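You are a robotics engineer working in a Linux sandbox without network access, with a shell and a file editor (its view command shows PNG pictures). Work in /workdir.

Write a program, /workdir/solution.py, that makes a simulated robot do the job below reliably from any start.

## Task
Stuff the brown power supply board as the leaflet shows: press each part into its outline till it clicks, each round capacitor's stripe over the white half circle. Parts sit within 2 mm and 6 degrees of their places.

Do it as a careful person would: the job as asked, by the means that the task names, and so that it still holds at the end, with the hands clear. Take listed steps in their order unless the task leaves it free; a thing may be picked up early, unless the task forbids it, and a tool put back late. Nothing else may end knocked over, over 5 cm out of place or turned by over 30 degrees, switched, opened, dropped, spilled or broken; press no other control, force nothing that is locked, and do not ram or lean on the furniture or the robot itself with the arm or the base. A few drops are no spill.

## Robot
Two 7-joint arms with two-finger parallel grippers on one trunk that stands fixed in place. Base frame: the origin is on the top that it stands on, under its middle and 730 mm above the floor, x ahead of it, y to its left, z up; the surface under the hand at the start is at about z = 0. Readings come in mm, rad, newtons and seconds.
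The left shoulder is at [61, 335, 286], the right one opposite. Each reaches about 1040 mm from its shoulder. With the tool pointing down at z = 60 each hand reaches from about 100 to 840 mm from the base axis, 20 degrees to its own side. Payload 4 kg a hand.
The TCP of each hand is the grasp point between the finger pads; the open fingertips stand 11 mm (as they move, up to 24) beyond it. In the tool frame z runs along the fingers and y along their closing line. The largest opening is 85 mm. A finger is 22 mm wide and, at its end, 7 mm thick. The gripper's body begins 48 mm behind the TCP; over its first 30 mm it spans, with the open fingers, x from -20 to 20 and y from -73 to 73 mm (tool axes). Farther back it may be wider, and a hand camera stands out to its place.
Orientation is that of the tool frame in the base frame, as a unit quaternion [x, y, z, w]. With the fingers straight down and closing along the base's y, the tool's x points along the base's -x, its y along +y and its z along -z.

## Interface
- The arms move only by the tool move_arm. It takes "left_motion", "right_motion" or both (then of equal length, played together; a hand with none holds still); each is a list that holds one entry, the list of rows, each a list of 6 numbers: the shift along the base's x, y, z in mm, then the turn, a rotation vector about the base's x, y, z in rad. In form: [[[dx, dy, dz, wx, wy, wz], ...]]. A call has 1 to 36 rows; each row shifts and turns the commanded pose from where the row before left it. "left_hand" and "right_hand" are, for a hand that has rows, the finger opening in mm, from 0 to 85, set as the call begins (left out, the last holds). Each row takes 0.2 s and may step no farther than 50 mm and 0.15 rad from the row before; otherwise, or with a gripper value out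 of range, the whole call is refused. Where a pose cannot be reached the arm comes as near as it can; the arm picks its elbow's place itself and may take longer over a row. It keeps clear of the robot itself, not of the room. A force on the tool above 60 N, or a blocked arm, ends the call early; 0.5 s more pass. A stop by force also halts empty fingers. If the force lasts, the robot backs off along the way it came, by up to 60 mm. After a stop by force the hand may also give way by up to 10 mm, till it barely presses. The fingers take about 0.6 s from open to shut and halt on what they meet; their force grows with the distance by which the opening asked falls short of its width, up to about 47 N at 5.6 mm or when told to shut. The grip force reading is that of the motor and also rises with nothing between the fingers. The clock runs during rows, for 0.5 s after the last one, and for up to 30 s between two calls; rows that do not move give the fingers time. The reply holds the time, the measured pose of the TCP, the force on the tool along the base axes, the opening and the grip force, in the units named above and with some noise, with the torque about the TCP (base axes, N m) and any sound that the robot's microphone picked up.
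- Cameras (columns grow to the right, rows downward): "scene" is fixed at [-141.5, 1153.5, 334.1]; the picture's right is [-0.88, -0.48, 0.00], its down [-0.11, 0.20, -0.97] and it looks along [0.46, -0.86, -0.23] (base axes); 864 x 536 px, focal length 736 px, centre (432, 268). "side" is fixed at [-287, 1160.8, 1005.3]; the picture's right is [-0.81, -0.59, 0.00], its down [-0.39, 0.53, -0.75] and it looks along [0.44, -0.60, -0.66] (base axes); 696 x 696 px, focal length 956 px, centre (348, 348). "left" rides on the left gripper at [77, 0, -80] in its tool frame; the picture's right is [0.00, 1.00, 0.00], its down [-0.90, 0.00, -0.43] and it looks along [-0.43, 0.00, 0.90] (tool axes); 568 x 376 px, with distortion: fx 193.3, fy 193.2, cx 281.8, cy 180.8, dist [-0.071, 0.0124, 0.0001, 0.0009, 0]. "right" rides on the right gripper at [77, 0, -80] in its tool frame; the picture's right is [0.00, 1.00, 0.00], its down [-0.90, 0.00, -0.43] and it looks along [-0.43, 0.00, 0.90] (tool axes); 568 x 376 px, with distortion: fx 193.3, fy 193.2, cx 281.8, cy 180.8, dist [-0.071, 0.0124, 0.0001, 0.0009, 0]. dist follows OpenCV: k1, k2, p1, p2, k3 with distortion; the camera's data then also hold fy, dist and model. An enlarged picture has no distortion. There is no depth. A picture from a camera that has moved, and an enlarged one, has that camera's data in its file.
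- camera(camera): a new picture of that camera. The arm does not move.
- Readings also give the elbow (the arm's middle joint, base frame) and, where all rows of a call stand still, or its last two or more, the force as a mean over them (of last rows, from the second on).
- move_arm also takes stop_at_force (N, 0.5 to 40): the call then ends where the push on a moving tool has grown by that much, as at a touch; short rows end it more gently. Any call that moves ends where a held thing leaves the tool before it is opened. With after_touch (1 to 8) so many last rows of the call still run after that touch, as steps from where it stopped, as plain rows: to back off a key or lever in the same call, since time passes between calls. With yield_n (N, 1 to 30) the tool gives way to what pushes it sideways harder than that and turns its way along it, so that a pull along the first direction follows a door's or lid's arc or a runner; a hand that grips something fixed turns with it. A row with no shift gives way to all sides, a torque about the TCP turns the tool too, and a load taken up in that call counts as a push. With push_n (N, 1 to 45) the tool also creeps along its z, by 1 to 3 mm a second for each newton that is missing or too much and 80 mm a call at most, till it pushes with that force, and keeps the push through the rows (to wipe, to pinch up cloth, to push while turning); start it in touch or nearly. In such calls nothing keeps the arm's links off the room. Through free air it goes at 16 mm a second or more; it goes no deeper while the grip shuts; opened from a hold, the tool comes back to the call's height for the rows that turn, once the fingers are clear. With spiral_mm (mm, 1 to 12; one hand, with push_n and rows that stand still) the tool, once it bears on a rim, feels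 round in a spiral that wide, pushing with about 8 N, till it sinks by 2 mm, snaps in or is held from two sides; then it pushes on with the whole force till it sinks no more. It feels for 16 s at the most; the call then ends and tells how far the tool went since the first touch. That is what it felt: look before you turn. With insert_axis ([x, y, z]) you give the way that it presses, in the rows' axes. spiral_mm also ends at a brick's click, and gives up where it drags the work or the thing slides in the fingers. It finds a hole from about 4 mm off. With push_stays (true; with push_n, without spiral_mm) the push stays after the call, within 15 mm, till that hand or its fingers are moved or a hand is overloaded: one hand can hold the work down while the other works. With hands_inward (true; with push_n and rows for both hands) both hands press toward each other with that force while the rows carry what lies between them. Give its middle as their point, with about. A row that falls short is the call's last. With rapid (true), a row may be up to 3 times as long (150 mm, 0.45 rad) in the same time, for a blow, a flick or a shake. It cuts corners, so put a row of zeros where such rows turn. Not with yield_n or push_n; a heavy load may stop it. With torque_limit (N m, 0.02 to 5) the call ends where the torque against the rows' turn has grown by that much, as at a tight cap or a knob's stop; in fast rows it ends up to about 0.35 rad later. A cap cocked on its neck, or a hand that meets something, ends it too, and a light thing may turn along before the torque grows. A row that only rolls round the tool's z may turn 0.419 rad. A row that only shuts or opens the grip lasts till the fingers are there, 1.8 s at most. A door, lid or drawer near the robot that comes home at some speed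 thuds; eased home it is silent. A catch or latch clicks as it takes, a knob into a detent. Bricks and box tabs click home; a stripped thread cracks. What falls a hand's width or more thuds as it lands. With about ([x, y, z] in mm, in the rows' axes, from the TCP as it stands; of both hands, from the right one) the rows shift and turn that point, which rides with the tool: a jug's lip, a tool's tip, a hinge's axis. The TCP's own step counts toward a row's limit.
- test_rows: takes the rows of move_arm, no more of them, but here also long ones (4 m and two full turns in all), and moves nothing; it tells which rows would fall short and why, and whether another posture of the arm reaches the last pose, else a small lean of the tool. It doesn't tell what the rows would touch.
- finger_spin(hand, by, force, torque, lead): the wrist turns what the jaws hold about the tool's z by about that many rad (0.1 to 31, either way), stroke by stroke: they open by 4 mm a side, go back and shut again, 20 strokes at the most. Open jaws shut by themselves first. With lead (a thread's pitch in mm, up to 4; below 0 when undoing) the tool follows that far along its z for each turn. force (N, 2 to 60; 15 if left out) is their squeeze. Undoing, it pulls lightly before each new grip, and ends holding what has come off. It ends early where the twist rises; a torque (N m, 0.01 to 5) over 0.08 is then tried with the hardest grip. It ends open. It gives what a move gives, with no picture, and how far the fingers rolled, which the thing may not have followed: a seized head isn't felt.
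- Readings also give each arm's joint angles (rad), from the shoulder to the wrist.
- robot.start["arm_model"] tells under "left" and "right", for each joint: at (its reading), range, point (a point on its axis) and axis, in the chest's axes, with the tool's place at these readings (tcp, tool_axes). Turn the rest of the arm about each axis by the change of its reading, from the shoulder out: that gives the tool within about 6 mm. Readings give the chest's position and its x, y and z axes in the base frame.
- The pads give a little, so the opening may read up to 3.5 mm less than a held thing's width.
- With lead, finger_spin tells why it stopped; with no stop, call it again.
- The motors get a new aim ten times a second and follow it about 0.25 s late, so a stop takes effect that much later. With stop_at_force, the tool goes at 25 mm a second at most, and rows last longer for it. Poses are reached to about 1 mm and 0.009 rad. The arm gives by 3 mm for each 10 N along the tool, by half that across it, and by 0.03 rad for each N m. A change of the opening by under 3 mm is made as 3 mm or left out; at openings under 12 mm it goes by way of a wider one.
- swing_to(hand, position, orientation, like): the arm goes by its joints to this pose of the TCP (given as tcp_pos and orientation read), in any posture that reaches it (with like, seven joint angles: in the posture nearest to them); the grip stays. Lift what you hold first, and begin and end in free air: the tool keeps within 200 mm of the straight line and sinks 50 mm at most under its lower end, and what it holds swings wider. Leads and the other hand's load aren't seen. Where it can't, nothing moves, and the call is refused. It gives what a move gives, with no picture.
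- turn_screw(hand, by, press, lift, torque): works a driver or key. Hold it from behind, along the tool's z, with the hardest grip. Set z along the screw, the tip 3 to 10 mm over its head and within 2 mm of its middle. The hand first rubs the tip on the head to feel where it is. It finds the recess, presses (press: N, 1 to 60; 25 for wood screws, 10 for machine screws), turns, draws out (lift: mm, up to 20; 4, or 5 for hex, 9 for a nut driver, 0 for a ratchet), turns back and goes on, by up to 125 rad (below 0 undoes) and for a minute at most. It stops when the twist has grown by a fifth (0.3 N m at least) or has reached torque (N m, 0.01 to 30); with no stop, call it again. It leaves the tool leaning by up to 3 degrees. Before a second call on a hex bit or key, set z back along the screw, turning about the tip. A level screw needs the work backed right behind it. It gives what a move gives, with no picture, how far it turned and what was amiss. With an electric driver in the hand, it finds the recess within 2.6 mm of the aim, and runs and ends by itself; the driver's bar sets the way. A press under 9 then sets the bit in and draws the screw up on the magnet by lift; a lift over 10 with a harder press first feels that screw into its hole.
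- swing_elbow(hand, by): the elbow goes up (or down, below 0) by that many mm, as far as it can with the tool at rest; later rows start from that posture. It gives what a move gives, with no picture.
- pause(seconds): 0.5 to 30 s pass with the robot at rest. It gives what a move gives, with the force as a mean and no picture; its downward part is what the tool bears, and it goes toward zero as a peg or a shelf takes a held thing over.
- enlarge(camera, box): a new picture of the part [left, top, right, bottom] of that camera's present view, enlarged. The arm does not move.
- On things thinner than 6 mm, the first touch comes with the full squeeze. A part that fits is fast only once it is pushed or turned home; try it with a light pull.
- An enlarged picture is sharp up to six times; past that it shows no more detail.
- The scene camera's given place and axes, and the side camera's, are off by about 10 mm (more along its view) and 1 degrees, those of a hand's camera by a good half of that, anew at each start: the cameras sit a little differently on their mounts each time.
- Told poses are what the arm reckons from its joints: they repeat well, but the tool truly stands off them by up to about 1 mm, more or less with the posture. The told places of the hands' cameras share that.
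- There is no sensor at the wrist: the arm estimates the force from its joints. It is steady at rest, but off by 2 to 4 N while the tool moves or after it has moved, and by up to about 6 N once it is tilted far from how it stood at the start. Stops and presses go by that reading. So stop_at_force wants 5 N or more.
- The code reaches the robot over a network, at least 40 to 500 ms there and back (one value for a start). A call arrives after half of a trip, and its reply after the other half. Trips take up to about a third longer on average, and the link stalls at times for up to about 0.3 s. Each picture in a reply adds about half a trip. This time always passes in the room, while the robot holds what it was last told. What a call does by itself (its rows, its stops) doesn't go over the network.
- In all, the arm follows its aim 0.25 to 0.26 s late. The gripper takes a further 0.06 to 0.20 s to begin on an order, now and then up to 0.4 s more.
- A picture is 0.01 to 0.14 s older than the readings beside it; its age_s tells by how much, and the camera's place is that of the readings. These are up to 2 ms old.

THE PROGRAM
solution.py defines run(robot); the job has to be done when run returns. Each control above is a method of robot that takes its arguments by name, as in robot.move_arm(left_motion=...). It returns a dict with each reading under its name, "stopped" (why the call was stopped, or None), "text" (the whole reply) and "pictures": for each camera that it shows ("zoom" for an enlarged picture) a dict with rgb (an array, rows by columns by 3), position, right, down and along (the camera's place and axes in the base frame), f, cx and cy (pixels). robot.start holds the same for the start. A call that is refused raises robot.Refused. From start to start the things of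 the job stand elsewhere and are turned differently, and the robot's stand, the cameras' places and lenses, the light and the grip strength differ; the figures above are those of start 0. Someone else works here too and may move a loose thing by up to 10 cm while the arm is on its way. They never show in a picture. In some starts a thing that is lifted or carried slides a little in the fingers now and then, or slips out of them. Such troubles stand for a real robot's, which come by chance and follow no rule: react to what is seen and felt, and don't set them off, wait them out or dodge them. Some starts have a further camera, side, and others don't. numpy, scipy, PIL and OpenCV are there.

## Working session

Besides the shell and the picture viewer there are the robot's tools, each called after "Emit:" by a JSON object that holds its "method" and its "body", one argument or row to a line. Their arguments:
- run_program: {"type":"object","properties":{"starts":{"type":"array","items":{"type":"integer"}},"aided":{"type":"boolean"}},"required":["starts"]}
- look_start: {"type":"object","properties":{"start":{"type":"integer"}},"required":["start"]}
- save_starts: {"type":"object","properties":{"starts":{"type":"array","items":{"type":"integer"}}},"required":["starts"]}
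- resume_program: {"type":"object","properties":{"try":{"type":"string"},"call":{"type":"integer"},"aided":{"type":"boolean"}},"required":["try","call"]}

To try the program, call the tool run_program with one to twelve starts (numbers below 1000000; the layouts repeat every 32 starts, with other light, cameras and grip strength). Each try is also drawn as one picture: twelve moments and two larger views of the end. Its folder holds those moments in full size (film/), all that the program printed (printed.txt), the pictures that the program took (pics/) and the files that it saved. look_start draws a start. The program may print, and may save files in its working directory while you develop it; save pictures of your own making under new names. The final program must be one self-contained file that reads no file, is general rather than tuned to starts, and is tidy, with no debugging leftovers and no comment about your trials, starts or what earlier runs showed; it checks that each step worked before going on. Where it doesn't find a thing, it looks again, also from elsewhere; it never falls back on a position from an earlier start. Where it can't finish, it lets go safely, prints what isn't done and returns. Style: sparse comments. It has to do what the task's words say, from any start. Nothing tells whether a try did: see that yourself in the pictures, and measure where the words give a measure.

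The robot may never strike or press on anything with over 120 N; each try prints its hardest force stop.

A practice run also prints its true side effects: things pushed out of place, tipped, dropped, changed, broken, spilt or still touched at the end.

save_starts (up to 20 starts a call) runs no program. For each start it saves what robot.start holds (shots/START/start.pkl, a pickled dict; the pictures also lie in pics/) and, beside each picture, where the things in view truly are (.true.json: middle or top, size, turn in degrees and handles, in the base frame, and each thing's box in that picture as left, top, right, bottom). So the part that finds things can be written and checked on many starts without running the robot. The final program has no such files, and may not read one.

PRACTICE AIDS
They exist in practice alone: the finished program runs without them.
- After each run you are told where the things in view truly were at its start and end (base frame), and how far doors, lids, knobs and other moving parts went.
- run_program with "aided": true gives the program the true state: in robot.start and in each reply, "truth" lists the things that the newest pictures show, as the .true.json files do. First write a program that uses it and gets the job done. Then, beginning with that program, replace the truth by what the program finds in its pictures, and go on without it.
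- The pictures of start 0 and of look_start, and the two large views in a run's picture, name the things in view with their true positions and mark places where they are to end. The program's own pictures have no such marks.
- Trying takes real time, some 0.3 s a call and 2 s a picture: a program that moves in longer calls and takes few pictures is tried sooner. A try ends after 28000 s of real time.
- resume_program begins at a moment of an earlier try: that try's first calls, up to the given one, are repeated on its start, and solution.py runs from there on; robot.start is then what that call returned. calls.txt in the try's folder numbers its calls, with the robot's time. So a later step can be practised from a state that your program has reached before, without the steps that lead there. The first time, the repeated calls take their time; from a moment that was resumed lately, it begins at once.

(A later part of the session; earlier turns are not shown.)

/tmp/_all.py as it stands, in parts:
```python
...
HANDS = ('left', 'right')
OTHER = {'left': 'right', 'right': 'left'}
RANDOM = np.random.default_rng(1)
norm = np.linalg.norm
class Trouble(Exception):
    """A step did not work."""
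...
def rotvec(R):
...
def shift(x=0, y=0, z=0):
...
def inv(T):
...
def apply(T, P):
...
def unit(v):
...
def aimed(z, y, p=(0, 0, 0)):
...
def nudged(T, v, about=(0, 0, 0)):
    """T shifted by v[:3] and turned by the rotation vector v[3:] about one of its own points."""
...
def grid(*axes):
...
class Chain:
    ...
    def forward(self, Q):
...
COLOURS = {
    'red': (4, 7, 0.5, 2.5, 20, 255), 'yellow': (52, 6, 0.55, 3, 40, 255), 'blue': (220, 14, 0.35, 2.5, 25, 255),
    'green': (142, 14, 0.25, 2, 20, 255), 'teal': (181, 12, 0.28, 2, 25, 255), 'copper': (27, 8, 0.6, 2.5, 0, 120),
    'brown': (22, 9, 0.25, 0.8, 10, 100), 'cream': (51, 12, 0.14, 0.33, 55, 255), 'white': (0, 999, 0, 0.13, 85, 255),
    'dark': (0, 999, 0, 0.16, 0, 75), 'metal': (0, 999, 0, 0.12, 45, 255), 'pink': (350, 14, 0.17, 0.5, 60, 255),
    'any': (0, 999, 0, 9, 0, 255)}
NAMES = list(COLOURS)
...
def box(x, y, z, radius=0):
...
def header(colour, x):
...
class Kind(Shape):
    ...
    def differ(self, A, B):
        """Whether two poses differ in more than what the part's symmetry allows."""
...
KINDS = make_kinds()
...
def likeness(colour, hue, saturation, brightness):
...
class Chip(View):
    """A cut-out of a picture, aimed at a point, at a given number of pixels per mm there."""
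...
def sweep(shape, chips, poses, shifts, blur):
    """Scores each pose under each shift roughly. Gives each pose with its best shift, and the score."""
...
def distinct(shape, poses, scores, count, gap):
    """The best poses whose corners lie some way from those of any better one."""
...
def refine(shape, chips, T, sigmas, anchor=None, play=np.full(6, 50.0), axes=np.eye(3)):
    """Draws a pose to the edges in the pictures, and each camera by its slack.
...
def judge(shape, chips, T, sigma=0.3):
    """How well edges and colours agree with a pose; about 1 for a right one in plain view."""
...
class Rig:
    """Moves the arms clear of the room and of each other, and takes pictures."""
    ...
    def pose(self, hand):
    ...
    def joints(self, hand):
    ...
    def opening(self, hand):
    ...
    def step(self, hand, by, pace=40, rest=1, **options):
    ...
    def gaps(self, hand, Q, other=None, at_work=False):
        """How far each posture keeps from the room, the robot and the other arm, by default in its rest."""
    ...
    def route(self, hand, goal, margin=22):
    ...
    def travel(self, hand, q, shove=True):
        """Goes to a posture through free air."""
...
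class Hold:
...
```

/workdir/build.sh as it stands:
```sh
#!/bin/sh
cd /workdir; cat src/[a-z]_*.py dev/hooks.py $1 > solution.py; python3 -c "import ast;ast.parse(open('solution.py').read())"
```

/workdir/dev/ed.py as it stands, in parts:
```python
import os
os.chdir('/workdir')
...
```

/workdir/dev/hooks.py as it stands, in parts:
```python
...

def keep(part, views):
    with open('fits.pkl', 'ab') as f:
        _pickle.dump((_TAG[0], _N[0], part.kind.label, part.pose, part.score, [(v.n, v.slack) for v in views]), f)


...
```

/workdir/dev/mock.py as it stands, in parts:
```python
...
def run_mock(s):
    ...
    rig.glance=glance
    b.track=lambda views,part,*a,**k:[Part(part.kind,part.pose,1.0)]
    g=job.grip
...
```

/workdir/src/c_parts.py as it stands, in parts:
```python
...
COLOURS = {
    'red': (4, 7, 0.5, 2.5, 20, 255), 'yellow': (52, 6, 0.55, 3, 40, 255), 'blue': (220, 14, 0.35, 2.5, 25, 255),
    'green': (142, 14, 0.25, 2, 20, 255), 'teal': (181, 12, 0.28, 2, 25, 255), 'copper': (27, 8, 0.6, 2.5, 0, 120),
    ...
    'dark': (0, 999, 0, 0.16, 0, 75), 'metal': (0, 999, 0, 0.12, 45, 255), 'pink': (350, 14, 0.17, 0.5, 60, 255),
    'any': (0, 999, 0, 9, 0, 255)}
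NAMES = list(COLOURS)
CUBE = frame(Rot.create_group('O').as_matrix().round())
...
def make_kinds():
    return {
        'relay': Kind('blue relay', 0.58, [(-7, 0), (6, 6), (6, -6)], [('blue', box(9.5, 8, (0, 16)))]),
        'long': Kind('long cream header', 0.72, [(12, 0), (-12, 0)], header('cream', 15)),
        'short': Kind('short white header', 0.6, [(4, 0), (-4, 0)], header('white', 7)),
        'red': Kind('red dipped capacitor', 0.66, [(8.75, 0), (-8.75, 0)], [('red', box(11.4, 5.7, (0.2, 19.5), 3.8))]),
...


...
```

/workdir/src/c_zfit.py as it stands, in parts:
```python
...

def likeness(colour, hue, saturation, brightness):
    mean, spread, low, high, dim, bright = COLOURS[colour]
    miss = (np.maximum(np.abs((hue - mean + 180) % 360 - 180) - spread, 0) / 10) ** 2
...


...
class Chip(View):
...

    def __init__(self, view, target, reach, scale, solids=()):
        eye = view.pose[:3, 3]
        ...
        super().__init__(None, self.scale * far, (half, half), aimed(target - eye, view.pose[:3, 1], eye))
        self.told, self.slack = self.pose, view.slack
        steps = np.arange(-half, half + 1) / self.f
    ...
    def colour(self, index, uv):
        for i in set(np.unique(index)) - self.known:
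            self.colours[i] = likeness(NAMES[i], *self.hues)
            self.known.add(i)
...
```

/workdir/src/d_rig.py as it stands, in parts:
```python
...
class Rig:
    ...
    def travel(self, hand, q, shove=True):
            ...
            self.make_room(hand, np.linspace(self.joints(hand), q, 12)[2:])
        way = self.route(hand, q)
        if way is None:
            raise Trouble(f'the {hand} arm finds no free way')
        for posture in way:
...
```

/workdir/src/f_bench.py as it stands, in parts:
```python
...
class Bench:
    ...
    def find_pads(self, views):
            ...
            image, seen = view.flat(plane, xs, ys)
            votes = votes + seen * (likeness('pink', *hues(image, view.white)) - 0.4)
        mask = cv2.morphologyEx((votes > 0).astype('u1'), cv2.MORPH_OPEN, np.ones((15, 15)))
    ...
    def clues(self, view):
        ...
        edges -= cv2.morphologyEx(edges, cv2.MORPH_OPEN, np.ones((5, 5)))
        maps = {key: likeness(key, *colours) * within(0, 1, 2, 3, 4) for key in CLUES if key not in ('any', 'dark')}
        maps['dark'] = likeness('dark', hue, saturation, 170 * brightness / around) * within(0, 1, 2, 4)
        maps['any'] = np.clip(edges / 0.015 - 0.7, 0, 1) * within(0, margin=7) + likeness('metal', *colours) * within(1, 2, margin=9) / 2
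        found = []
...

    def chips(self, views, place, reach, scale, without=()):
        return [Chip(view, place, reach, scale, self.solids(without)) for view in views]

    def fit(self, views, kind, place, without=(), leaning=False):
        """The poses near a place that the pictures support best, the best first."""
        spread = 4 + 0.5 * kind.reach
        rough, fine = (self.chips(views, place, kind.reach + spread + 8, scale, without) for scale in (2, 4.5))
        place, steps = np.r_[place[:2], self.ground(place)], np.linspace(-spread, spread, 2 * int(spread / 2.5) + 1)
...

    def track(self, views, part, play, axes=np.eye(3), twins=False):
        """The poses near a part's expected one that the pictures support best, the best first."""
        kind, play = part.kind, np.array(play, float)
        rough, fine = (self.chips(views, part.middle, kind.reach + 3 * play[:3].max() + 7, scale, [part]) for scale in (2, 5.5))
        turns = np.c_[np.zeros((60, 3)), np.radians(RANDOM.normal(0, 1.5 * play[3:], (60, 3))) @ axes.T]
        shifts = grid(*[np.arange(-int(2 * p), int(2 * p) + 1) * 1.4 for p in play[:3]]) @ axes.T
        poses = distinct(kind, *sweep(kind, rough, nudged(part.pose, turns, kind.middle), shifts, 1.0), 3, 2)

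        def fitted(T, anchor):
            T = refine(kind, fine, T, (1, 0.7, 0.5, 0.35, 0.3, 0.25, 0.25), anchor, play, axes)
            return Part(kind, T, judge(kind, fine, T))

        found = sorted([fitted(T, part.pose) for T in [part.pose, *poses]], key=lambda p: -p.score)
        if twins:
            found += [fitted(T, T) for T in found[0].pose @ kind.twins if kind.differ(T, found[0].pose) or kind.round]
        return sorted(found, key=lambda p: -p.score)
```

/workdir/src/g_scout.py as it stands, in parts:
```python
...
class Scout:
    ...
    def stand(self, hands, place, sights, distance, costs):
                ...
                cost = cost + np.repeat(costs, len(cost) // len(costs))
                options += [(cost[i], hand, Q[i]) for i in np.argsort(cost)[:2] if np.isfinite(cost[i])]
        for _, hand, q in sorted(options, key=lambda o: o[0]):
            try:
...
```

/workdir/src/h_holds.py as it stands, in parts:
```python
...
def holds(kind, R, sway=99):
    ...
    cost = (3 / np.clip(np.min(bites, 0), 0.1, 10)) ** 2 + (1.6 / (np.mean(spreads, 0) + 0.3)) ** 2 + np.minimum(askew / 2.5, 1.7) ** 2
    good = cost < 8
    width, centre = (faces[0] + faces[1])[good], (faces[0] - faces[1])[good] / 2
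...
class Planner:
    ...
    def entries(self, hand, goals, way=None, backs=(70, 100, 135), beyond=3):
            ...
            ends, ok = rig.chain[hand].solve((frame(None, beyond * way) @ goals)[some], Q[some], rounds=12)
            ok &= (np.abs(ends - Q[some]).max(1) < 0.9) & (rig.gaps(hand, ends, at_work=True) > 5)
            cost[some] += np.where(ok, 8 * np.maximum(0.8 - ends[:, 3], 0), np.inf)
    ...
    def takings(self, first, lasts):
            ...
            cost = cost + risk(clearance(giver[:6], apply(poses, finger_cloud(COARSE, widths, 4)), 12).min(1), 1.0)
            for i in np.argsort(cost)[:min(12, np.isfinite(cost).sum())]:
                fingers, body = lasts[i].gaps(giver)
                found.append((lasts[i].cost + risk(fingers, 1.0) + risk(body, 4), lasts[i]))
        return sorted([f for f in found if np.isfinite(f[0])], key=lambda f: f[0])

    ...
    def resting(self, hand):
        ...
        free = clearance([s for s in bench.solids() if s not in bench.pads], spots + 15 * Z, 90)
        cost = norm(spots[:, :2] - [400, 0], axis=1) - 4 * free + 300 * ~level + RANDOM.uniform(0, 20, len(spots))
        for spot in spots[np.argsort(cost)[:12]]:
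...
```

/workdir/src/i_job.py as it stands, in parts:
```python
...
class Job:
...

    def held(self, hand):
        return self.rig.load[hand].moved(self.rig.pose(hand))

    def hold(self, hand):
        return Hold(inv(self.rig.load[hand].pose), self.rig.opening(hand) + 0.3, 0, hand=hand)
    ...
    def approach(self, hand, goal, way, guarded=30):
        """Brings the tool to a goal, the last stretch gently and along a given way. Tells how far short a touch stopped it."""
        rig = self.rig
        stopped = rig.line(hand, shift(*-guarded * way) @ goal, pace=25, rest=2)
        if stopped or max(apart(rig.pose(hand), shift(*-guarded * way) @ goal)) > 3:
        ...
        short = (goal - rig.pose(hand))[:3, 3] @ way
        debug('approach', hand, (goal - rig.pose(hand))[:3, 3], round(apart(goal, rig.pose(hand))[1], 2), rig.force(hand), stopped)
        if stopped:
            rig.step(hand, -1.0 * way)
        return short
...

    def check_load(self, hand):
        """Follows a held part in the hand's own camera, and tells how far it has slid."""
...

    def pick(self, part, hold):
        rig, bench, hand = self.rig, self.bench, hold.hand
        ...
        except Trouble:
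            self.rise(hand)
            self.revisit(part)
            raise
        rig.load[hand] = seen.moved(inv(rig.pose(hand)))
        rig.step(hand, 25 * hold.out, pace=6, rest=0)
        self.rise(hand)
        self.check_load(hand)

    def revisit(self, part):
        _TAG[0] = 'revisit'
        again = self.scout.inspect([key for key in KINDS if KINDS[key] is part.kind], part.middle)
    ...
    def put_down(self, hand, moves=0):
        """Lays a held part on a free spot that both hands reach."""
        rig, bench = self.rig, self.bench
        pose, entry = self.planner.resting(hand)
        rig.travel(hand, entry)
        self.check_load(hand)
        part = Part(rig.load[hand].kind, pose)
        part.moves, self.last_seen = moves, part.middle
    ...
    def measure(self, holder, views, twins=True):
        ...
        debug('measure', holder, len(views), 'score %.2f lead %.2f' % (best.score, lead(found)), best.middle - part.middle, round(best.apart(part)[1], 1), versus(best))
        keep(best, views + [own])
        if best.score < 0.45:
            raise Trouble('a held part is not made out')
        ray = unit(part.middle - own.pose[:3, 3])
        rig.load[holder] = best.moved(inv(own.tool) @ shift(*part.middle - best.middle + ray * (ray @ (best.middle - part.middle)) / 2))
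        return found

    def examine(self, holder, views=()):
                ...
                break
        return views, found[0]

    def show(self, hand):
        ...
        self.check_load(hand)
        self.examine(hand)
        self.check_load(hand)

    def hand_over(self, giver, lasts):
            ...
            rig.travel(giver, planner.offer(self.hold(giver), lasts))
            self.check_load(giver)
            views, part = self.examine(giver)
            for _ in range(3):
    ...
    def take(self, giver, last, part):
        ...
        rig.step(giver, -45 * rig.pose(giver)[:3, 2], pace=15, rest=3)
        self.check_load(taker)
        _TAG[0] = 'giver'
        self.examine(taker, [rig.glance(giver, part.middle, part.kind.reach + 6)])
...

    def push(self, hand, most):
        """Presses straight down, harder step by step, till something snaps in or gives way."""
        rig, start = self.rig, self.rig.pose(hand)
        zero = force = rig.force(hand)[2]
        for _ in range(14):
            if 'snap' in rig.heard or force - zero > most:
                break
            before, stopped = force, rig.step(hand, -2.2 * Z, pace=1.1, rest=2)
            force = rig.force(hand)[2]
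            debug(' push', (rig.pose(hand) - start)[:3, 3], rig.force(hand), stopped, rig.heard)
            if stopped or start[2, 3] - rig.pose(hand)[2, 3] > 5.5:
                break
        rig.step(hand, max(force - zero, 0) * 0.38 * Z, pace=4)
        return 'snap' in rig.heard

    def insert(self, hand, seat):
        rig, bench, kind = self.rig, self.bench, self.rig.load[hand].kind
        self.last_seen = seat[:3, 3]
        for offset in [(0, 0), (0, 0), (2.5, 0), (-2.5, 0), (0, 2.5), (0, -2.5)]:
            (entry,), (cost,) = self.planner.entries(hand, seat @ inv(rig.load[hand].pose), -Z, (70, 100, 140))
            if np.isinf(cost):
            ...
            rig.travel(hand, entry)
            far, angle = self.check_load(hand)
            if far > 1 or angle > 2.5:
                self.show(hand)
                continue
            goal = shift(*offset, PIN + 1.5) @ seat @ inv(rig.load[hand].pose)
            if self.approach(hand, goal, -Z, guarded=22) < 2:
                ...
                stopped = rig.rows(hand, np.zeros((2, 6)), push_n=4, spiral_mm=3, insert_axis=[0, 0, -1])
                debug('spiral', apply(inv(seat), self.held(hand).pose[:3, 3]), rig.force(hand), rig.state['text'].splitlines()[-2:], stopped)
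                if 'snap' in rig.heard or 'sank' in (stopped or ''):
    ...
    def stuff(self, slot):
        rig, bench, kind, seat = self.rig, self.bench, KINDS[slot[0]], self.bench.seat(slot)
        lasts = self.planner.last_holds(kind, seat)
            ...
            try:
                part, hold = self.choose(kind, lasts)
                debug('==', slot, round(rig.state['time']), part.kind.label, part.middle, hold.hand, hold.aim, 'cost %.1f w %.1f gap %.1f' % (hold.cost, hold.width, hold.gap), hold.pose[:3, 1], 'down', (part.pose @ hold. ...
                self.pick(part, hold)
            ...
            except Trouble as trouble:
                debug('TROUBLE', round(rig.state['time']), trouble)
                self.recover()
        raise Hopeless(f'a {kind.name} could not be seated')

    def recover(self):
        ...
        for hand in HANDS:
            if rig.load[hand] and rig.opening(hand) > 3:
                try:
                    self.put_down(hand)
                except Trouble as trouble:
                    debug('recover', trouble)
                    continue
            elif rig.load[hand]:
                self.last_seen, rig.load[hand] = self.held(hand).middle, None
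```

View /workdir/tmp/a.png

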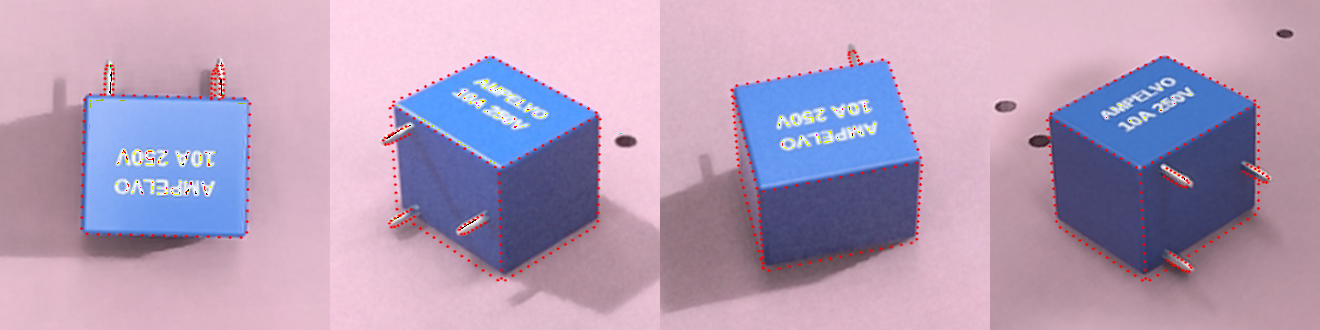

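```bash
cd /workdir && python3 - <<'EOF'
exec(open('/workdir/dev/ed.py').read())
sub('c_parts',"'blue': (220, 14, 0.35, 2.5, 25, 255)","'blue': (225, 19, 0.35, 2.5, 25, 255)")
sub('c_parts',"""    'any': (0, 999, 0, 9, 0, 255)}
""","""    'ivory': (48, 16, 0.12, 0.38, 55, 255), 'chalk': (0, 999, 0, 0.15, 85, 255), 'any': (0, 999, 0, 9, 0, 255)}
# In the shade of the fingers, pale things take on the tint of what is around.
SHADED = {**COLOURS, 'ivory': (45, 45, 0.05, 0.7, 30, 255), 'chalk': (0, 999, 0, 0.4, 35, 255), 'metal': (0, 999, 0, 0.3, 30, 255),
          'dark': (0, 999, 0, 0.3, 0, 70), 'white': (0, 999, 0, 0.25, 75, 255)}
""")
sub('c_parts',"header('cream', 15)","header('ivory', 15)")
sub('c_parts',"header('white', 7)","header('chalk', 7)")
sub('c_parts',"box(9.5, 8, (0, 16))","box(9.38, 7.88, (0.1, 15.9))")
sub('c_zfit','''def likeness(colour, hue, saturation, brightness):
    mean, spread, low, high, dim, bright = COLOURS[colour]''','''def likeness(colour, hue, saturation, brightness):
    mean, spread, low, high, dim, bright = colour''')
sub('c_zfit','likeness(NAMES[i], *self.hues)','likeness(self.palette[NAMES[i]], *self.hues)')
sub('c_zfit','solids=()):','solids=(), palette=COLOURS):')
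sub('c_zfit','self.told, self.slack = self.pose, view.slack','self.told, self.slack, self.palette = self.pose, view.slack, palette')
sub('f_bench',"likeness('pink',","likeness(COLOURS['pink'],")
sub('f_bench',"likeness(key,","likeness(COLOURS[key],")
sub('f_bench',"likeness('dark',","likeness(COLOURS['dark'],")
sub('f_bench',"likeness('metal',","likeness(COLOURS['metal'],")
sub('f_bench','''    def chips(self, views, place, reach, scale, without=()):
        return [Chip(view, place, reach, scale, self.solids(without)) for view in views]

    def fit(self, views, kind, place, without=(), leaning=False):''','''    def fit(self, views, kind, place, leaning=False):''')
sub('f_bench','''(self.chips(views, place, kind.reach + spread + 8, scale, without) for scale in (2, 4.5))''','''([Chip(v, place, kind.reach + spread + 8, scale, self.solids()) for v in views] for scale in (2, 4.5))''')
s=open('src/f_bench.py').read()
s=s[:s.index('    def track(self')]+'''    def track(self, views, part, play, axes=np.eye(3), twins=False):
        """The poses near a part's expected one that the pictures support best, the best first."""
        kind, play, around = part.kind, np.array(play, float), self.solids([part])
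        rough, fine = ([Chip(v, part.middle, kind.reach + 3 * play[:3].max() + 7, scale, around, SHADED) for v in views] for scale in (2, 5.5))
        turns = np.c_[np.zeros((60, 3)), np.radians(RANDOM.normal(0, 1.5 * play[3:], (60, 3))) @ axes.T]
        shifts = grid(*[np.arange(-int(2 * p), int(2 * p) + 1) * 1.4 for p in play[:3]]) @ axes.T
        poses = distinct(kind, *sweep(kind, rough, nudged(part.pose, turns, kind.middle), shifts, 1.0), 4, 2)

        def fitted(T, anchor, wide=1.0):
            T = refine(kind, fine, T, (wide, 0.7, 0.5, 0.35, 0.3, 0.25, 0.25), anchor, play, axes)
            away = np.array([apply(T, kind.middle) - part.middle, np.degrees(rotvec(T[:3, :3] @ anchor[:3, :3].T))]) @ axes
            fit = Part(kind, T, judge(kind, fine, T) - 0.05 * max(norm(away.ravel() / play) - 1, 0))
            fit.offset = fine[-1].pose[:3, 3] - fine[-1].told[:3, 3]
            return fit

        found = [fitted(part.pose, part.pose, 0.7)] + [fitted(T, part.pose) for T in [part.pose, *poses]]
        if twins:
            best = max(found, key=lambda p: p.score).pose
            found += [fitted(T, T) for T in best @ kind.twins if kind.differ(T, best) or kind.round]
        return sorted(found, key=lambda p: -p.score)
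'''
open('src/f_bench.py','w').write(s)
sub('h_holds','good = cost < 8','good = (cost < 8) & (faces[0] + faces[1] > 6.5)')
sub('h_holds','ok &= (np.abs(ends - Q[some]).max(1) < 0.9) &','ok &= (np.abs(ends - Q[some]).max(1) < 0.9) & (ends[:, 3] > 0.5) &')
sub('h_holds',"cost = norm(spots[:, :2] - [400, 0], axis=1) - 4 * free + 300 * ~level","cost = norm(spots[:, :2] - [400, 0], axis=1) - 4 * free + 300 * ~level + 12 * spots[:, 2]")
sub('d_rig','''        way = self.route(hand, q)
        if way is None:
''','''        way, other = self.route(hand, q), OTHER[hand]
        if way is None and shove and self.load[other] is None:
            self.travel(other, self.rest[other], shove=False)
            way = self.route(hand, q)
        if way is None:
            debug('noway', hand, self.joints(hand).tolist(), q.round(3).tolist(), self.joints(other).tolist(), [self.load[h] is not None for h in HANDS])
''')
s=open('src/i_job.py').read()
a=s.index('    def check_load(self'); b=s.index('    def pick(self')
s=s[:a]+'''    def has_slid(self, hand):
        """Whether the hand's own camera shows a held part elsewhere in the fingers than it was."""
        _TAG[0] = 'load'
        part, view = self.held(hand), self.own_view(hand)
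        axes = aimed(part.middle - view.pose[:3, 3], view.tool[:3, 1])[:3, :3]
        seen = self.bench.track([view], part, (1.5, 0.4, 0.3, 1, 2.5, 1), axes)[0]
        debug('load', hand, 'score %.2f' % seen.score, np.round(seen.apart(part), 1), (seen.middle - part.middle) @ axes, versus(part))
        keep(seen, [view])
        far, angle = seen.apart(part)
        return far > 1 or angle > 4

'''+s[b:]
open('src/i_job.py','w').write(s)
sub('i_','''        self.rise(hand)
        self.check_load(hand)

    def revisit''','''        self.rise(hand)

    def revisit''')
sub('i_','''        rig.travel(hand, entry)
        self.check_load(hand)
        part = Part''','''        rig.travel(hand, entry)
        part = Part''')
sub('i_','''    def held(self, hand):
''','''    def held(self, hand):
        if self.rig.opening(hand) < 4:
            raise Trouble('a part slipped out')
''')
sub('i_',"self.last_seen, rig.load[hand] = self.held(hand).middle, None","self.last_seen, rig.load[hand] = rig.pose(hand)[:3, 3], None")
sub('i_',"rig.opening(hand) > 3:","rig.opening(hand) >= 4:")
sub('i_','''        if best.score < 0.45:
            raise Trouble('a held part is not made out')
        ray = unit(part.middle - own.pose[:3, 3])
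        rig.load[holder] = best.moved(inv(own.tool) @ shift(*part.middle - best.middle + ray * (ray @ (best.middle - part.middle)) / 2))
        return found''','''        if best.score > 0.3:
            rig.load[holder] = best.moved(inv(own.tool) @ shift(*-best.offset))
        return found''')
sub('i_','''                break
        return views, found[0]''','''                break
        if found[0].score < 0.3:
            raise Trouble('a held part is not made out')
        return views, found[0]''')
sub('i_','''        self.check_load(hand)
        self.examine(hand)
        self.check_load(hand)
''','''        self.examine(hand)
''')
sub('i_','''            self.check_load(giver)
''','')
sub('i_','''        self.check_load(taker)
        _TAG[0] = 'giver\'''','''        _TAG[0] = 'giver\'''')
sub('i_','''        self.check_load(taker)
''','')
sub('i_','''        for offset in [(0, 0), (0, 0), (2.5, 0), (-2.5, 0), (0, 2.5), (0, -2.5)]:
            (entry,)''','''        for count, offset in enumerate([(0, 0), (0, 0), (0, 0), (2.5, 0), (-2.5, 0), (0, 2.5), (0, -2.5)]):
            if count in (1, 2):
                self.show(hand)
            (entry,)''')
sub('i_','''            far, angle = self.check_load(hand)
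            if far > 1 or angle > 2.5:
                self.show(hand)
                continue
''','''            if self.has_slid(hand) and count < 2:
                continue
''')
sub('i_',"rig.state['text'].splitlines()[-2:], stopped)","[l[-30:] for l in rig.state['text'].splitlines() if 'first touch' in l], (stopped or '')[22:-46], rig.heard)")
s=open('src/i_job.py').read()
a=s.index('    def push(self'); b=s.index('    def insert(self')
s=s[:a]+'''    def push(self, hand, most):
        """Presses straight down, harder step by step, till something snaps in or gives way."""
        rig, start, zero = self.rig, self.rig.pose(hand), self.rig.force(hand)
        force, total, moved, by = 0 * Z, 0 * Z, 0 * Z, -2.2 * Z
        for _ in range(20):
            if 'snap' in rig.heard or force[2] > most or moved[2] < -5.5:
                break
            stopped = rig.step(hand, by, pace=2, rest=2)
            total, moved, force = total + by, (rig.pose(hand) - start)[:3, 3], rig.force(hand) - zero
            debug(' push', moved, force, total, stopped, rig.heard)
            if stopped:
                return 'snap' in rig.heard
            # The arm gives more along the tool than across it; this keeps the force upright.
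            by = 0.2 * force * [1, 1, 0] + (total - moved) * min(5.5 / max(force[2], 1), 1.5)
            by = by if by[2] < -1 else -2.2 * Z
        rig.step(hand, moved - total, pace=5)
        return 'snap' in rig.heard

'''+s[b:]
open('src/i_job.py','w').write(s)
sub('i_',"rig.force(hand), stopped)\n        if stopped:\n            rig.step","rig.force(hand), bool(stopped))\n        if stopped:\n            rig.step")
sub('i_',"        rig, bench = self.rig, self.bench\n        pose, entry","        rig = self.rig\n        pose, entry")
sub('i_',"rig, bench, kind, seat = self.rig, self.bench, KINDS[slot[0]], self.bench.seat(slot)","rig, kind, seat = self.rig, KINDS[slot[0]], self.bench.seat(slot)")
sub('i_','''            try:
                part, hold = self.choose(kind, lasts)''','''            try:
                self.recover()
                part, hold = self.choose(kind, lasts)''')
sub('i_','''trouble)
                self.recover()
''','''trouble)
''')
sub('i_','''                try:
                    self.put_down(hand)
                except Trouble as trouble:
                    debug('recover', trouble)
                    continue
''','''                self.put_down(hand)
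''')
sub('dev/mock.py','b.track=lambda views,part,*a,**k:[Part(part.kind,part.pose,1.0)]','Part.offset=0*Z; b.track=lambda views,part,*a,**k:[Part(part.kind,part.pose,1.0)]')
EOF
export OMP_NUM_THREADS=1 OPENBLAS_NUM_THREADS=1; (timeout 550 python3 dev/mock.py 2 4 5 > tmp/o1.txt 2>&1 &  timeout 550 python3 dev/mock.py 8 9 0 > tmp/o2.txt 2>&1; wait); cat tmp/o1.txt tmp/o2.txt | grep -v -E "^==" | cut -c1-130 | head -30; ./build.sh dev/run_job.py; df -h /workdir | tail -1; du -sh runs/021_start0/*
```

```text
stand the right arm finds no free way
done 2 time 1239 cpu 29
done 4 time 1285 cpu 72
stand the right arm finds no free way
stand the right arm finds no free way
stand the right arm finds no free way
stand the right arm finds no free way
stand the right arm finds no free way
done 5 time 1415 cpu 111
HOPELESS missing
done 8 time 1177 cpu 38
done 9 time 1273 cpu 69
done 0 time 1219 cpu 97
/dev/vda        252G  5.8G   76G   8% /
8.0K	runs/021_start0/cal.pkl
20K	runs/021_start0/calls.txt
3.0M	runs/021_start0/film
1.4M	runs/021_start0/film.png
24K	runs/021_start0/fits.pkl
16K	runs/021_start0/log.txt
101M	runs/021_start0/pics
4.0K	runs/021_start0/printed.txt
108K	runs/021_start0/solution.py
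68K	runs/021_start0/trace.txt
204M	runs/021_start0/views.pkl
```

```bash
cd /workdir && export OMP_NUM_THREADS=1 OPENBLAS_NUM_THREADS=1; python3 - <<'EOF'
exec(open('/workdir/dev/ed.py').read())
sub('dev/hooks.py','def keep(part, views):','def keep(part, views, prior):')
sub('dev/hooks.py','for v in views]), f)','for v in views], prior.pose), f)')
sub('i_','keep(seen, [view])','keep(seen, [view], part)',0)
sub('i_','keep(best, views + [own])','keep(best, views + [own], part)')
EOF
cat > tmp/t.py <<'EOF'
__name__='x'
exec(open('/workdir/dev/mock.py').read())
old=Rig.route
def route(self,hand,goal,margin=22):
    t=time.process_time(); w=old(self,hand,goal,margin)
    if w is None:
        s,o=self.joints(hand),self.joints(OTHER[hand]); 
        print('NOWAY',hand,s,goal,'gaps',self.gaps(hand,np.array([s,goal]),o),'line',self.gaps(hand,np.linspace(s,goal,12),o).round(),'tcp',self.pose(hand)[:3,3],self.chain[hand].forward(goal)[0][0][:3,3],self.pose(OTHER[hand])[:3,3],round(time.process_time()-t,1))
    return w
Rig.route=route
def debug(*a): pass
run_mock(5)
EOF
python3 tmp/t.py
```

```text
NOWAY right [-0.22  0.1  -0.    2.   -0.    1.04 -0.  ] [1.71 0.99 0.   1.49 0.95 1.87 0.61] gaps [36.41 20.29] line [ 36.  25.  17.  12.   9.  -9. -78. -84. -66. -48. -42.  20.] tcp [ 366.2  -398.61  236.41] [249.25  52.24 233.2 ] [330.  -0. 200.] 0.6
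NOWAY right [-0.22  0.1  -0.    2.   -0.    1.04 -0.  ] [ 1.7   1.21  0.    1.35  0.93  1.87 -2.92] gaps [36.41 12.92] line [ 36.  22.   9.  -1. -10. -18. -79. -62. -62. -42. -23.  13.] tcp [ 366.2  -398.61  236.41] [247.78  63.75 149.85] [330.  -0. 200.] 0.9
NOWAY right [-0.22  0.1  -0.    2.   -0.    1.04 -0.  ] [ 1.71  0.89  0.    1.56  0.82  1.62 -2.58] gaps [36.41 25.04] line [ 36.  26.  16.   9.   2.  -8. -72. -90. -72. -64. -22.  25.] tcp [ 366.2  -398.61  236.41] [234.9   52.97 185.69] [330.  -0. 200.] 0.8
done 5 time 1423 cpu 39
```

```bash
cd /workdir && export OMP_NUM_THREADS=1 OPENBLAS_NUM_THREADS=1; python3 - <<'EOF'
exec(open('/workdir/dev/ed.py').read())
sub('g_','''                options += [(cost[i], hand, Q[i]) for i in np.argsort(cost)[:2] if np.isfinite(cost[i])]
        for _, hand, q in sorted(options, key=lambda o: o[0]):''','''                for i in np.argsort(cost)[:min(12, np.isfinite(cost).sum())]:
                    gap = rig.gaps(hand, np.linspace(rig.joints(hand), Q[i], 10), holder).min()
                    options.append((cost[i] + 0.06 * max(10 - gap, 0), hand, Q[i]))
        for _, hand, q in sorted(options, key=lambda o: o[0])[:4]:''')
EOF
(timeout 550 python3 dev/mock.py 2 5 > tmp/o1.txt 2>&1 &  timeout 550 python3 dev/mock.py 7 11 > tmp/o2.txt 2>&1; wait); cat tmp/o1.txt tmp/o2.txt | grep -v -E "^==" | cut -c1-130 | head -30; ./build.sh dev/run_job.py
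```

```text
done 2 time 1239 cpu 31
stand the right arm finds no free way
stand the right arm finds no free way
stand the right arm finds no free way
stand the right arm finds no free way
stand the right arm finds no free way
done 5 time 1432 cpu 73
done 7 time 1316 cpu 51
done 11 time 1304 cpu 85
```

Emit:
{"method": "run_program", "body": {
  "starts": [0,1,2,3,6,7],
  "aided": true
}}

```text
start 0: the program ran to its end; ended at 3699 s after 1633 calls; force stops 0; side effects: none; picture: runs/022_start0/film.png
truly, at the start (base frame, mm): short white header middle [471.0, 91.0, 5.0], turned 161.0 degrees; long cream header middle [501.0, 638.0, 5.0], turned -60.0 degrees; blue relay middle [475.0, 388.0, 8.0], turned -77.0 degrees; yellow block capacitor middle [44.0, 121.0, 6.0], turned 131.0 degrees; yellow block capacitor middle [159.0, 610.0, 6.0], turned -60.0 degrees; red dipped capacitor middle [571.0, 512.0, 6.0], turned 27.0 degrees; red dipped capacitor middle [474.0, 250.0, 6.0], turned 77.0 degrees; black round capacitor middle [658.0, -79.0, 6.0], turned 160.0 degrees; black round capacitor middle [307.0, 121.0, 6.0], turned 84.0 degrees; green round capacitor middle [184.0, 338.0, 8.0], turned 54.0 degrees; green round capacitor middle [520.0, 492.0, 8.0], turned 177.0 degrees; green round capacitor middle [186.0, 123.0, 8.0], turned 1.0 degrees; copper line choke middle [341.0, 456.0, 17.0], turned -172.0 degrees; copper line choke middle [438.0, 411.0, 9.0], turned 97.0 degrees; small teal transformer middle [444.0, 198.0, 10.0], turned 122.0 degrees; large yellow transformer middle [146.0, 224.0, 17.0], turned 108.0 degrees
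truly, at the end (base frame, mm): short white header middle [379.0, 418.0, 34.0], turned -89.0 degrees; long cream header middle [261.0, 213.0, 34.0], turned 90.0 degrees; blue relay middle [327.0, 414.0, 36.0], turned -91.0 degrees; yellow block capacitor middle [327.0, 376.0, 38.0], turned -90.0 degrees; yellow block capacitor middle [379.0, 382.0, 38.0], turned -91.0 degrees; red dipped capacitor middle [269.0, 328.0, 37.0], turned 90.0 degrees; red dipped capacitor middle [269.0, 412.0, 37.0], turned -90.0 degrees; black round capacitor middle [265.0, 255.0, 38.0], turned -94.0 degrees; black round capacitor middle [303.0, 242.0, 38.0], turned -88.0 degrees; green round capacitor middle [303.0, 207.0, 41.0], turned -86.0 degrees; green round capacitor middle [339.0, 207.0, 41.0], turned -87.0 degrees; green round capacitor middle [339.0, 242.0, 41.0], turned -94.0 degrees; copper line choke middle [327.0, 336.0, 40.0], turned -90.0 degrees; copper line choke middle [377.0, 341.0, 40.0], turned -90.0 degrees; small teal transformer middle [269.0, 290.0, 38.0], turned -90.0 degrees; large yellow transformer middle [324.0, 287.0, 43.0], turned -90.0 degrees
seated 19

start 1: the program ran to its end; ended at 3772 s after 1697 calls; force stops 0; side effects: none; picture: runs/022_start1/film.png
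truly, at the start (base frame, mm): short white header middle [255.0, 102.0, 5.0], turned 56.0 degrees; long cream header middle [178.0, 575.0, 5.0], turned 140.0 degrees; blue relay middle [489.0, 661.0, 8.0], turned 18.0 degrees; yellow block capacitor middle [94.0, -16.0, 6.0], turned -31.0 degrees; yellow block capacitor middle [173.0, 382.0, 6.0], turned -105.0 degrees; red dipped capacitor middle [429.0, 268.0, 6.0], turned -5.0 degrees; red dipped capacitor middle [573.0, 545.0, 6.0], turned -170.0 degrees; black round capacitor middle [172.0, 227.0, 6.0], turned 39.0 degrees; black round capacitor middle [427.0, 55.0, 6.0], turned 152.0 degrees; green round capacitor middle [451.0, 428.0, 8.0], turned 108.0 degrees; green round capacitor middle [188.0, 514.0, 8.0], turned 61.0 degrees; green round capacitor middle [534.0, -124.0, 8.0], turned 158.0 degrees; copper line choke middle [475.0, 400.0, 9.0], turned -76.0 degrees; copper line choke middle [438.0, 169.0, 9.0], turned 61.0 degrees; small teal transformer middle [518.0, -62.0, 10.0], turned 72.0 degrees; large yellow transformer middle [362.0, -175.0, 17.0], turned -111.0 degrees
truly, at the end (base frame, mm): short white header middle [379.0, 418.0, 34.0], turned -90.0 degrees; long cream header middle [261.0, 213.0, 34.0], turned 90.0 degrees; blue relay middle [327.0, 414.0, 36.0], turned -90.0 degrees; yellow block capacitor middle [327.0, 376.0, 38.0], turned -91.0 degrees; yellow block capacitor middle [379.0, 382.0, 38.0], turned -90.0 degrees; red dipped capacitor middle [269.0, 412.0, 37.0], turned 90.0 degrees; red dipped capacitor middle [269.0, 328.0, 37.0], turned -91.0 degrees; black round capacitor middle [303.0, 242.0, 38.0], turned -96.0 degrees; black round capacitor middle [265.0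, 255.0, 38.0], turned -96.0 degrees; green round capacitor middle [303.0, 207.0, 41.0], turned -94.0 degrees; green round capacitor middle [339.0, 242.0, 41.0], turned -90.0 degrees; green round capacitor middle [339.0, 207.0, 41.0], turned -92.0 degrees; copper line choke middle [327.0, 336.0, 40.0], turned -90.0 degrees; copper line choke middle [377.0, 341.0, 40.0], turned -91.0 degrees; small teal transformer middle [269.0, 290.0, 38.0], turned -90.0 degrees; large yellow transformer middle [324.0, 287.0, 43.0], turned -90.0 degrees
seated 19

start 2: the program ran to its end; ended at 2761 s after 1371 calls; force stops 0; side effects: none; picture: runs/022_start2/film.png
truly, at the start (base frame, mm): short white header middle [397.0, -9.0, 5.0], turned 99.0 degrees; long cream header middle [450.0, 329.0, 5.0], turned 4.0 degrees; blue relay middle [195.0, 537.0, 8.0], turned -165.0 degrees; yellow block capacitor middle [135.0, 106.0, 6.0], turned 119.0 degrees; yellow block capacitor middle [394.0, 59.0, 6.0], turned -171.0 degrees; red dipped capacitor middle [379.0, 518.0, 6.0], turned 176.0 degrees; red dipped capacitor middle [431.0, 258.0, 6.0], turned 112.0 degrees; black round capacitor middle [145.0, -289.0, 6.0], turned 133.0 degrees; black round capacitor middle [382.0, -286.0, 6.0], turned 11.0 degrees; green round capacitor middle [464.0, 141.0, 8.0], turned -146.0 degrees; green round capacitor middle [202.0, 273.0, 8.0], turned -123.0 degrees; green round capacitor middle [306.0, -276.0, 8.0], turned -99.0 degrees; copper line choke middle [526.0, 410.0, 9.0], turned 53.0 degrees; copper line choke middle [300.0, 558.0, 9.0], turned 38.0 degrees; small teal transformer middle [551.0, -177.0, 10.0], turned 29.0 degrees; large yellow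 transformer middle [314.0, 22.0, 17.0], turned 19.0 degrees
truly, at the end (base frame, mm): short white header middle [379.0, 318.0, 34.0], turned 90.0 degrees; long cream header middle [261.0, 113.0, 34.0], turned -90.0 degrees; blue relay middle [327.0, 314.0, 36.0], turned -90.0 degrees; yellow block capacitor middle [379.0, 282.0, 38.0], turned 90.0 degrees; yellow block capacitor middle [327.0, 276.0, 38.0], turned 90.0 degrees; red dipped capacitor middle [269.0, 228.0, 37.0], turned 89.0 degrees; red dipped capacitor middle [269.0, 312.0, 37.0], turned 90.0 degrees; black round capacitor middle [265.0, 155.0, 38.0], turned -89.0 degrees; black round capacitor middle [303.0, 142.0, 38.0], turned -96.0 degrees; green round capacitor middle [303.0, 107.0, 41.0], turned -93.0 degrees; green round capacitor middle [339.0, 142.0, 41.0], turned -94.0 degrees; green round capacitor middle [339.0, 107.0, 41.0], turned -93.0 degrees; copper line choke middle [377.0, 241.0, 40.0], turned 90.0 degrees; copper line choke middle [327.0, 236.0, 40.0], turned 91.0 degrees; small teal transformer middle [269.0, 190.0, 38.0], turned -90.0 degrees; large yellow transformer middle [324.0, 187.0, 43.0], turned -90.0 degrees
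seated 19

start 3: the program ran to its end; ended at 3153 s after 1685 calls; force stops 0; side effects: none; picture: runs/022_start3/film.png
truly, at the start (base frame, mm): short white header middle [157.0, 107.0, 5.0], turned 45.0 degrees; long cream header middle [414.0, 637.0, 5.0], turned 15.0 degrees; blue relay middle [153.0, 577.0, 8.0], turned -131.0 degrees; yellow block capacitor middle [420.0, -176.0, 6.0], turned 59.0 degrees; yellow block capacitor middle [427.0, 273.0, 6.0], turned -77.0 degrees; red dipped capacitor middle [115.0, 406.0, 6.0], turned 130.0 degrees; red dipped capacitor middle [193.0, 282.0, 6.0], turned -157.0 degrees; black round capacitor middle [398.0, 133.0, 6.0], turned 42.0 degrees; black round capacitor middle [226.0, 118.0, 6.0], turned 146.0 degrees; green round capacitor middle [346.0, 660.0, 8.0], turned -97.0 degrees; green round capacitor middle [164.0, 377.0, 8.0], turned -139.0 degrees; green round capacitor middle [477.0, -180.0, 8.0], turned -137.0 degrees; copper line choke middle [524.0, 579.0, 9.0], turned -20.0 degrees; copper line choke middle [465.0, 413.0, 9.0], turned -33.0 degrees; small teal transformer middle [427.0, 56.0, 10.0], turned 115.0 degrees; large yellow transformer middle [95.0, 198.0, 17.0], turned -174.0 degrees
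truly, at the end (base frame, mm): short white header middle [379.0, 418.0, 34.0], turned -90.0 degrees; long cream header middle [261.0, 213.0, 34.0], turned 90.0 degrees; blue relay middle [327.0, 414.0, 36.0], turned -89.0 degrees; yellow block capacitor middle [379.0, 382.0, 38.0], turned -90.0 degrees; yellow block capacitor middle [327.0, 376.0, 38.0], turned -90.0 degrees; red dipped capacitor middle [269.0, 328.0, 37.0], turned 90.0 degrees; red dipped capacitor middle [269.0, 412.0, 37.0], turned 91.0 degrees; black round capacitor middle [303.0, 242.0, 38.0], turned -95.0 degrees; black round capacitor middle [265.0, 255.0, 38.0], turned -96.0 degrees; green round capacitor middle [303.0, 207.0, 41.0], turned -93.0 degrees; green round capacitor middle [339.0, 242.0, 41.0], turned -93.0 degrees; green round capacitor middle [339.0, 207.0, 41.0], turned -94.0 degrees; copper line choke middle [327.0, 336.0, 40.0], turned -91.0 degrees; copper line choke middle [377.0, 341.0, 40.0], turned 90.0 degrees; small teal transformer middle [269.0, 290.0, 38.0], turned -90.0 degrees; large yellow transformer middle [324.0, 287.0, 43.0], turned -90.0 degrees
Not done: a finned heat sink was not found
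seated 18

start 6: the program ran to its end; ended at 3598 s after 1962 calls; force stops 0; side effects: none; picture: runs/022_start6/film.png
truly, at the start (base frame, mm): short white header middle [482.0, -28.0, 5.0], turned -101.0 degrees; long cream header middle [185.0, 310.0, 5.0], turned -89.0 degrees; blue relay middle [450.0, 517.0, 8.0], turned 148.0 degrees; yellow block capacitor middle [221.0, 20.0, 6.0], turned 153.0 degrees; yellow block capacitor middle [385.0, 438.0, 23.0], turned 71.0 degrees; red dipped capacitor middle [472.0, 184.0, 6.0], turned 156.0 degrees; red dipped capacitor middle [286.0, 57.0, 6.0], turned 163.0 degrees; black round capacitor middle [141.0, 36.0, 6.0], turned -161.0 degrees; black round capacitor middle [114.0, -86.0, 6.0], turned 159.0 degrees; green round capacitor middle [195.0, 104.0, 8.0], turned 122.0 degrees; green round capacitor middle [154.0, 366.0, 8.0], turned -99.0 degrees; green round capacitor middle [509.0, -246.0, 8.0], turned -69.0 degrees; copper line choke middle [436.0, 266.0, 9.0], turned -145.0 degrees; copper line choke middle [531.0, 455.0, 9.0], turned -113.0 degrees; small teal transformer middle [477.0, -78.0, 10.0], turned 59.0 degrees; large yellow transformer middle [152.0, -239.0, 17.0], turned -10.0 degrees
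truly, at the end (base frame, mm): short white header middle [379.0, 318.0, 34.0], turned 90.0 degrees; long cream header middle [261.0, 113.0, 34.0], turned 91.0 degrees; blue relay middle [327.0, 314.0, 36.0], turned -90.0 degrees; yellow block capacitor middle [379.0, 282.0, 38.0], turned 90.0 degrees; yellow block capacitor middle [327.0, 276.0, 38.0], turned 90.0 degrees; red dipped capacitor middle [269.0, 312.0, 37.0], turned 91.0 degrees; red dipped capacitor middle [269.0, 228.0, 37.0], turned 90.0 degrees; black round capacitor middle [303.0, 142.0, 38.0], turned -85.0 degrees; black round capacitor middle [265.0, 155.0, 38.0], turned -89.0 degrees; green round capacitor middle [339.0, 142.0, 41.0], turned -93.0 degrees; green round capacitor middle [303.0, 107.0, 41.0], turned -94.0 degrees; green round capacitor middle [339.0, 107.0, 41.0], turned -90.0 degrees; copper line choke middle [327.0, 236.0, 40.0], turned -90.0 degrees; copper line choke middle [377.0, 241.0, 40.0], turned 90.0 degrees; small teal transformer middle [269.0, 190.0, 38.0], turned -89.0 degrees; large yellow transformer middle [324.0, 187.0, 43.0], turned -90.0 degrees
seated 19

start 7: the program ran to its end; ended at 3581 s after 1812 calls; force stops 0; side effects: none; picture: runs/022_start7/film.png
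truly, at the start (base frame, mm): short white header middle [83.0, -3.0, 5.0], turned 93.0 degrees; long cream header middle [123.0, 645.0, 5.0], turned -170.0 degrees; blue relay middle [451.0, 550.0, 10.0], turned -85.0 degrees; yellow block capacitor middle [342.0, 242.0, 6.0], turned -8.0 degrees; yellow block capacitor middle [94.0, 591.0, 6.0], turned 31.0 degrees; red dipped capacitor middle [412.0, 752.0, 6.0], turned -47.0 degrees; red dipped capacitor middle [489.0, 509.0, 6.0], turned 55.0 degrees; black round capacitor middle [489.0, 177.0, 6.0], turned 44.0 degrees; black round capacitor middle [198.0, 239.0, 6.0], turned 72.0 degrees; green round capacitor middle [504.0, 753.0, 8.0], turned -75.0 degrees; green round capacitor middle [145.0, 582.0, 8.0], turned 23.0 degrees; green round capacitor middle [426.0, 201.0, 8.0], turned 138.0 degrees; copper line choke middle [346.0, 749.0, 9.0], turned -14.0 degrees; copper line choke middle [185.0, 476.0, 9.0], turned 120.0 degrees; small teal transformer middle [340.0, 129.0, 10.0], turned 106.0 degrees; large yellow transformer middle [167.0, 300.0, 17.0], turned 113.0 degrees
truly, at the end (base frame, mm): long cream header middle [261.0, 313.0, 34.0], turned 90.0 degrees; blue relay middle [327.0, 514.0, 36.0], turned -90.0 degrees; yellow block capacitor middle [379.0, 482.0, 38.0], turned -90.0 degrees; yellow block capacitor middle [327.0, 476.0, 38.0], turned -89.0 degrees; red dipped capacitor middle [269.0, 512.0, 37.0], turned -91.0 degrees; red dipped capacitor middle [269.0, 428.0, 37.0], turned 90.0 degrees; black round capacitor middle [265.0, 355.0, 38.0], turned -86.0 degrees; black round capacitor middle [303.0, 342.0, 38.0], turned -95.0 degrees; green round capacitor middle [339.0,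 307.0, 41.0], turned -88.0 degrees; green round capacitor middle [303.0, 307.0, 41.0], turned -93.0 degrees; green round capacitor middle [339.0, 342.0, 41.0], turned -93.0 degrees; copper line choke middle [377.0, 441.0, 40.0], turned -90.0 degrees; copper line choke middle [327.0, 436.0, 40.0], turned -90.0 degrees; small teal transformer middle [269.0, 390.0, 38.0], turned -89.0 degrees; large yellow transformer middle [324.0, 387.0, 43.0], turned -90.0 degrees; finned heat sink middle [386.0, 202.0, 20.0], turned 156.0 degrees
Not done: a finned heat sink could not be seated
seated 17
```

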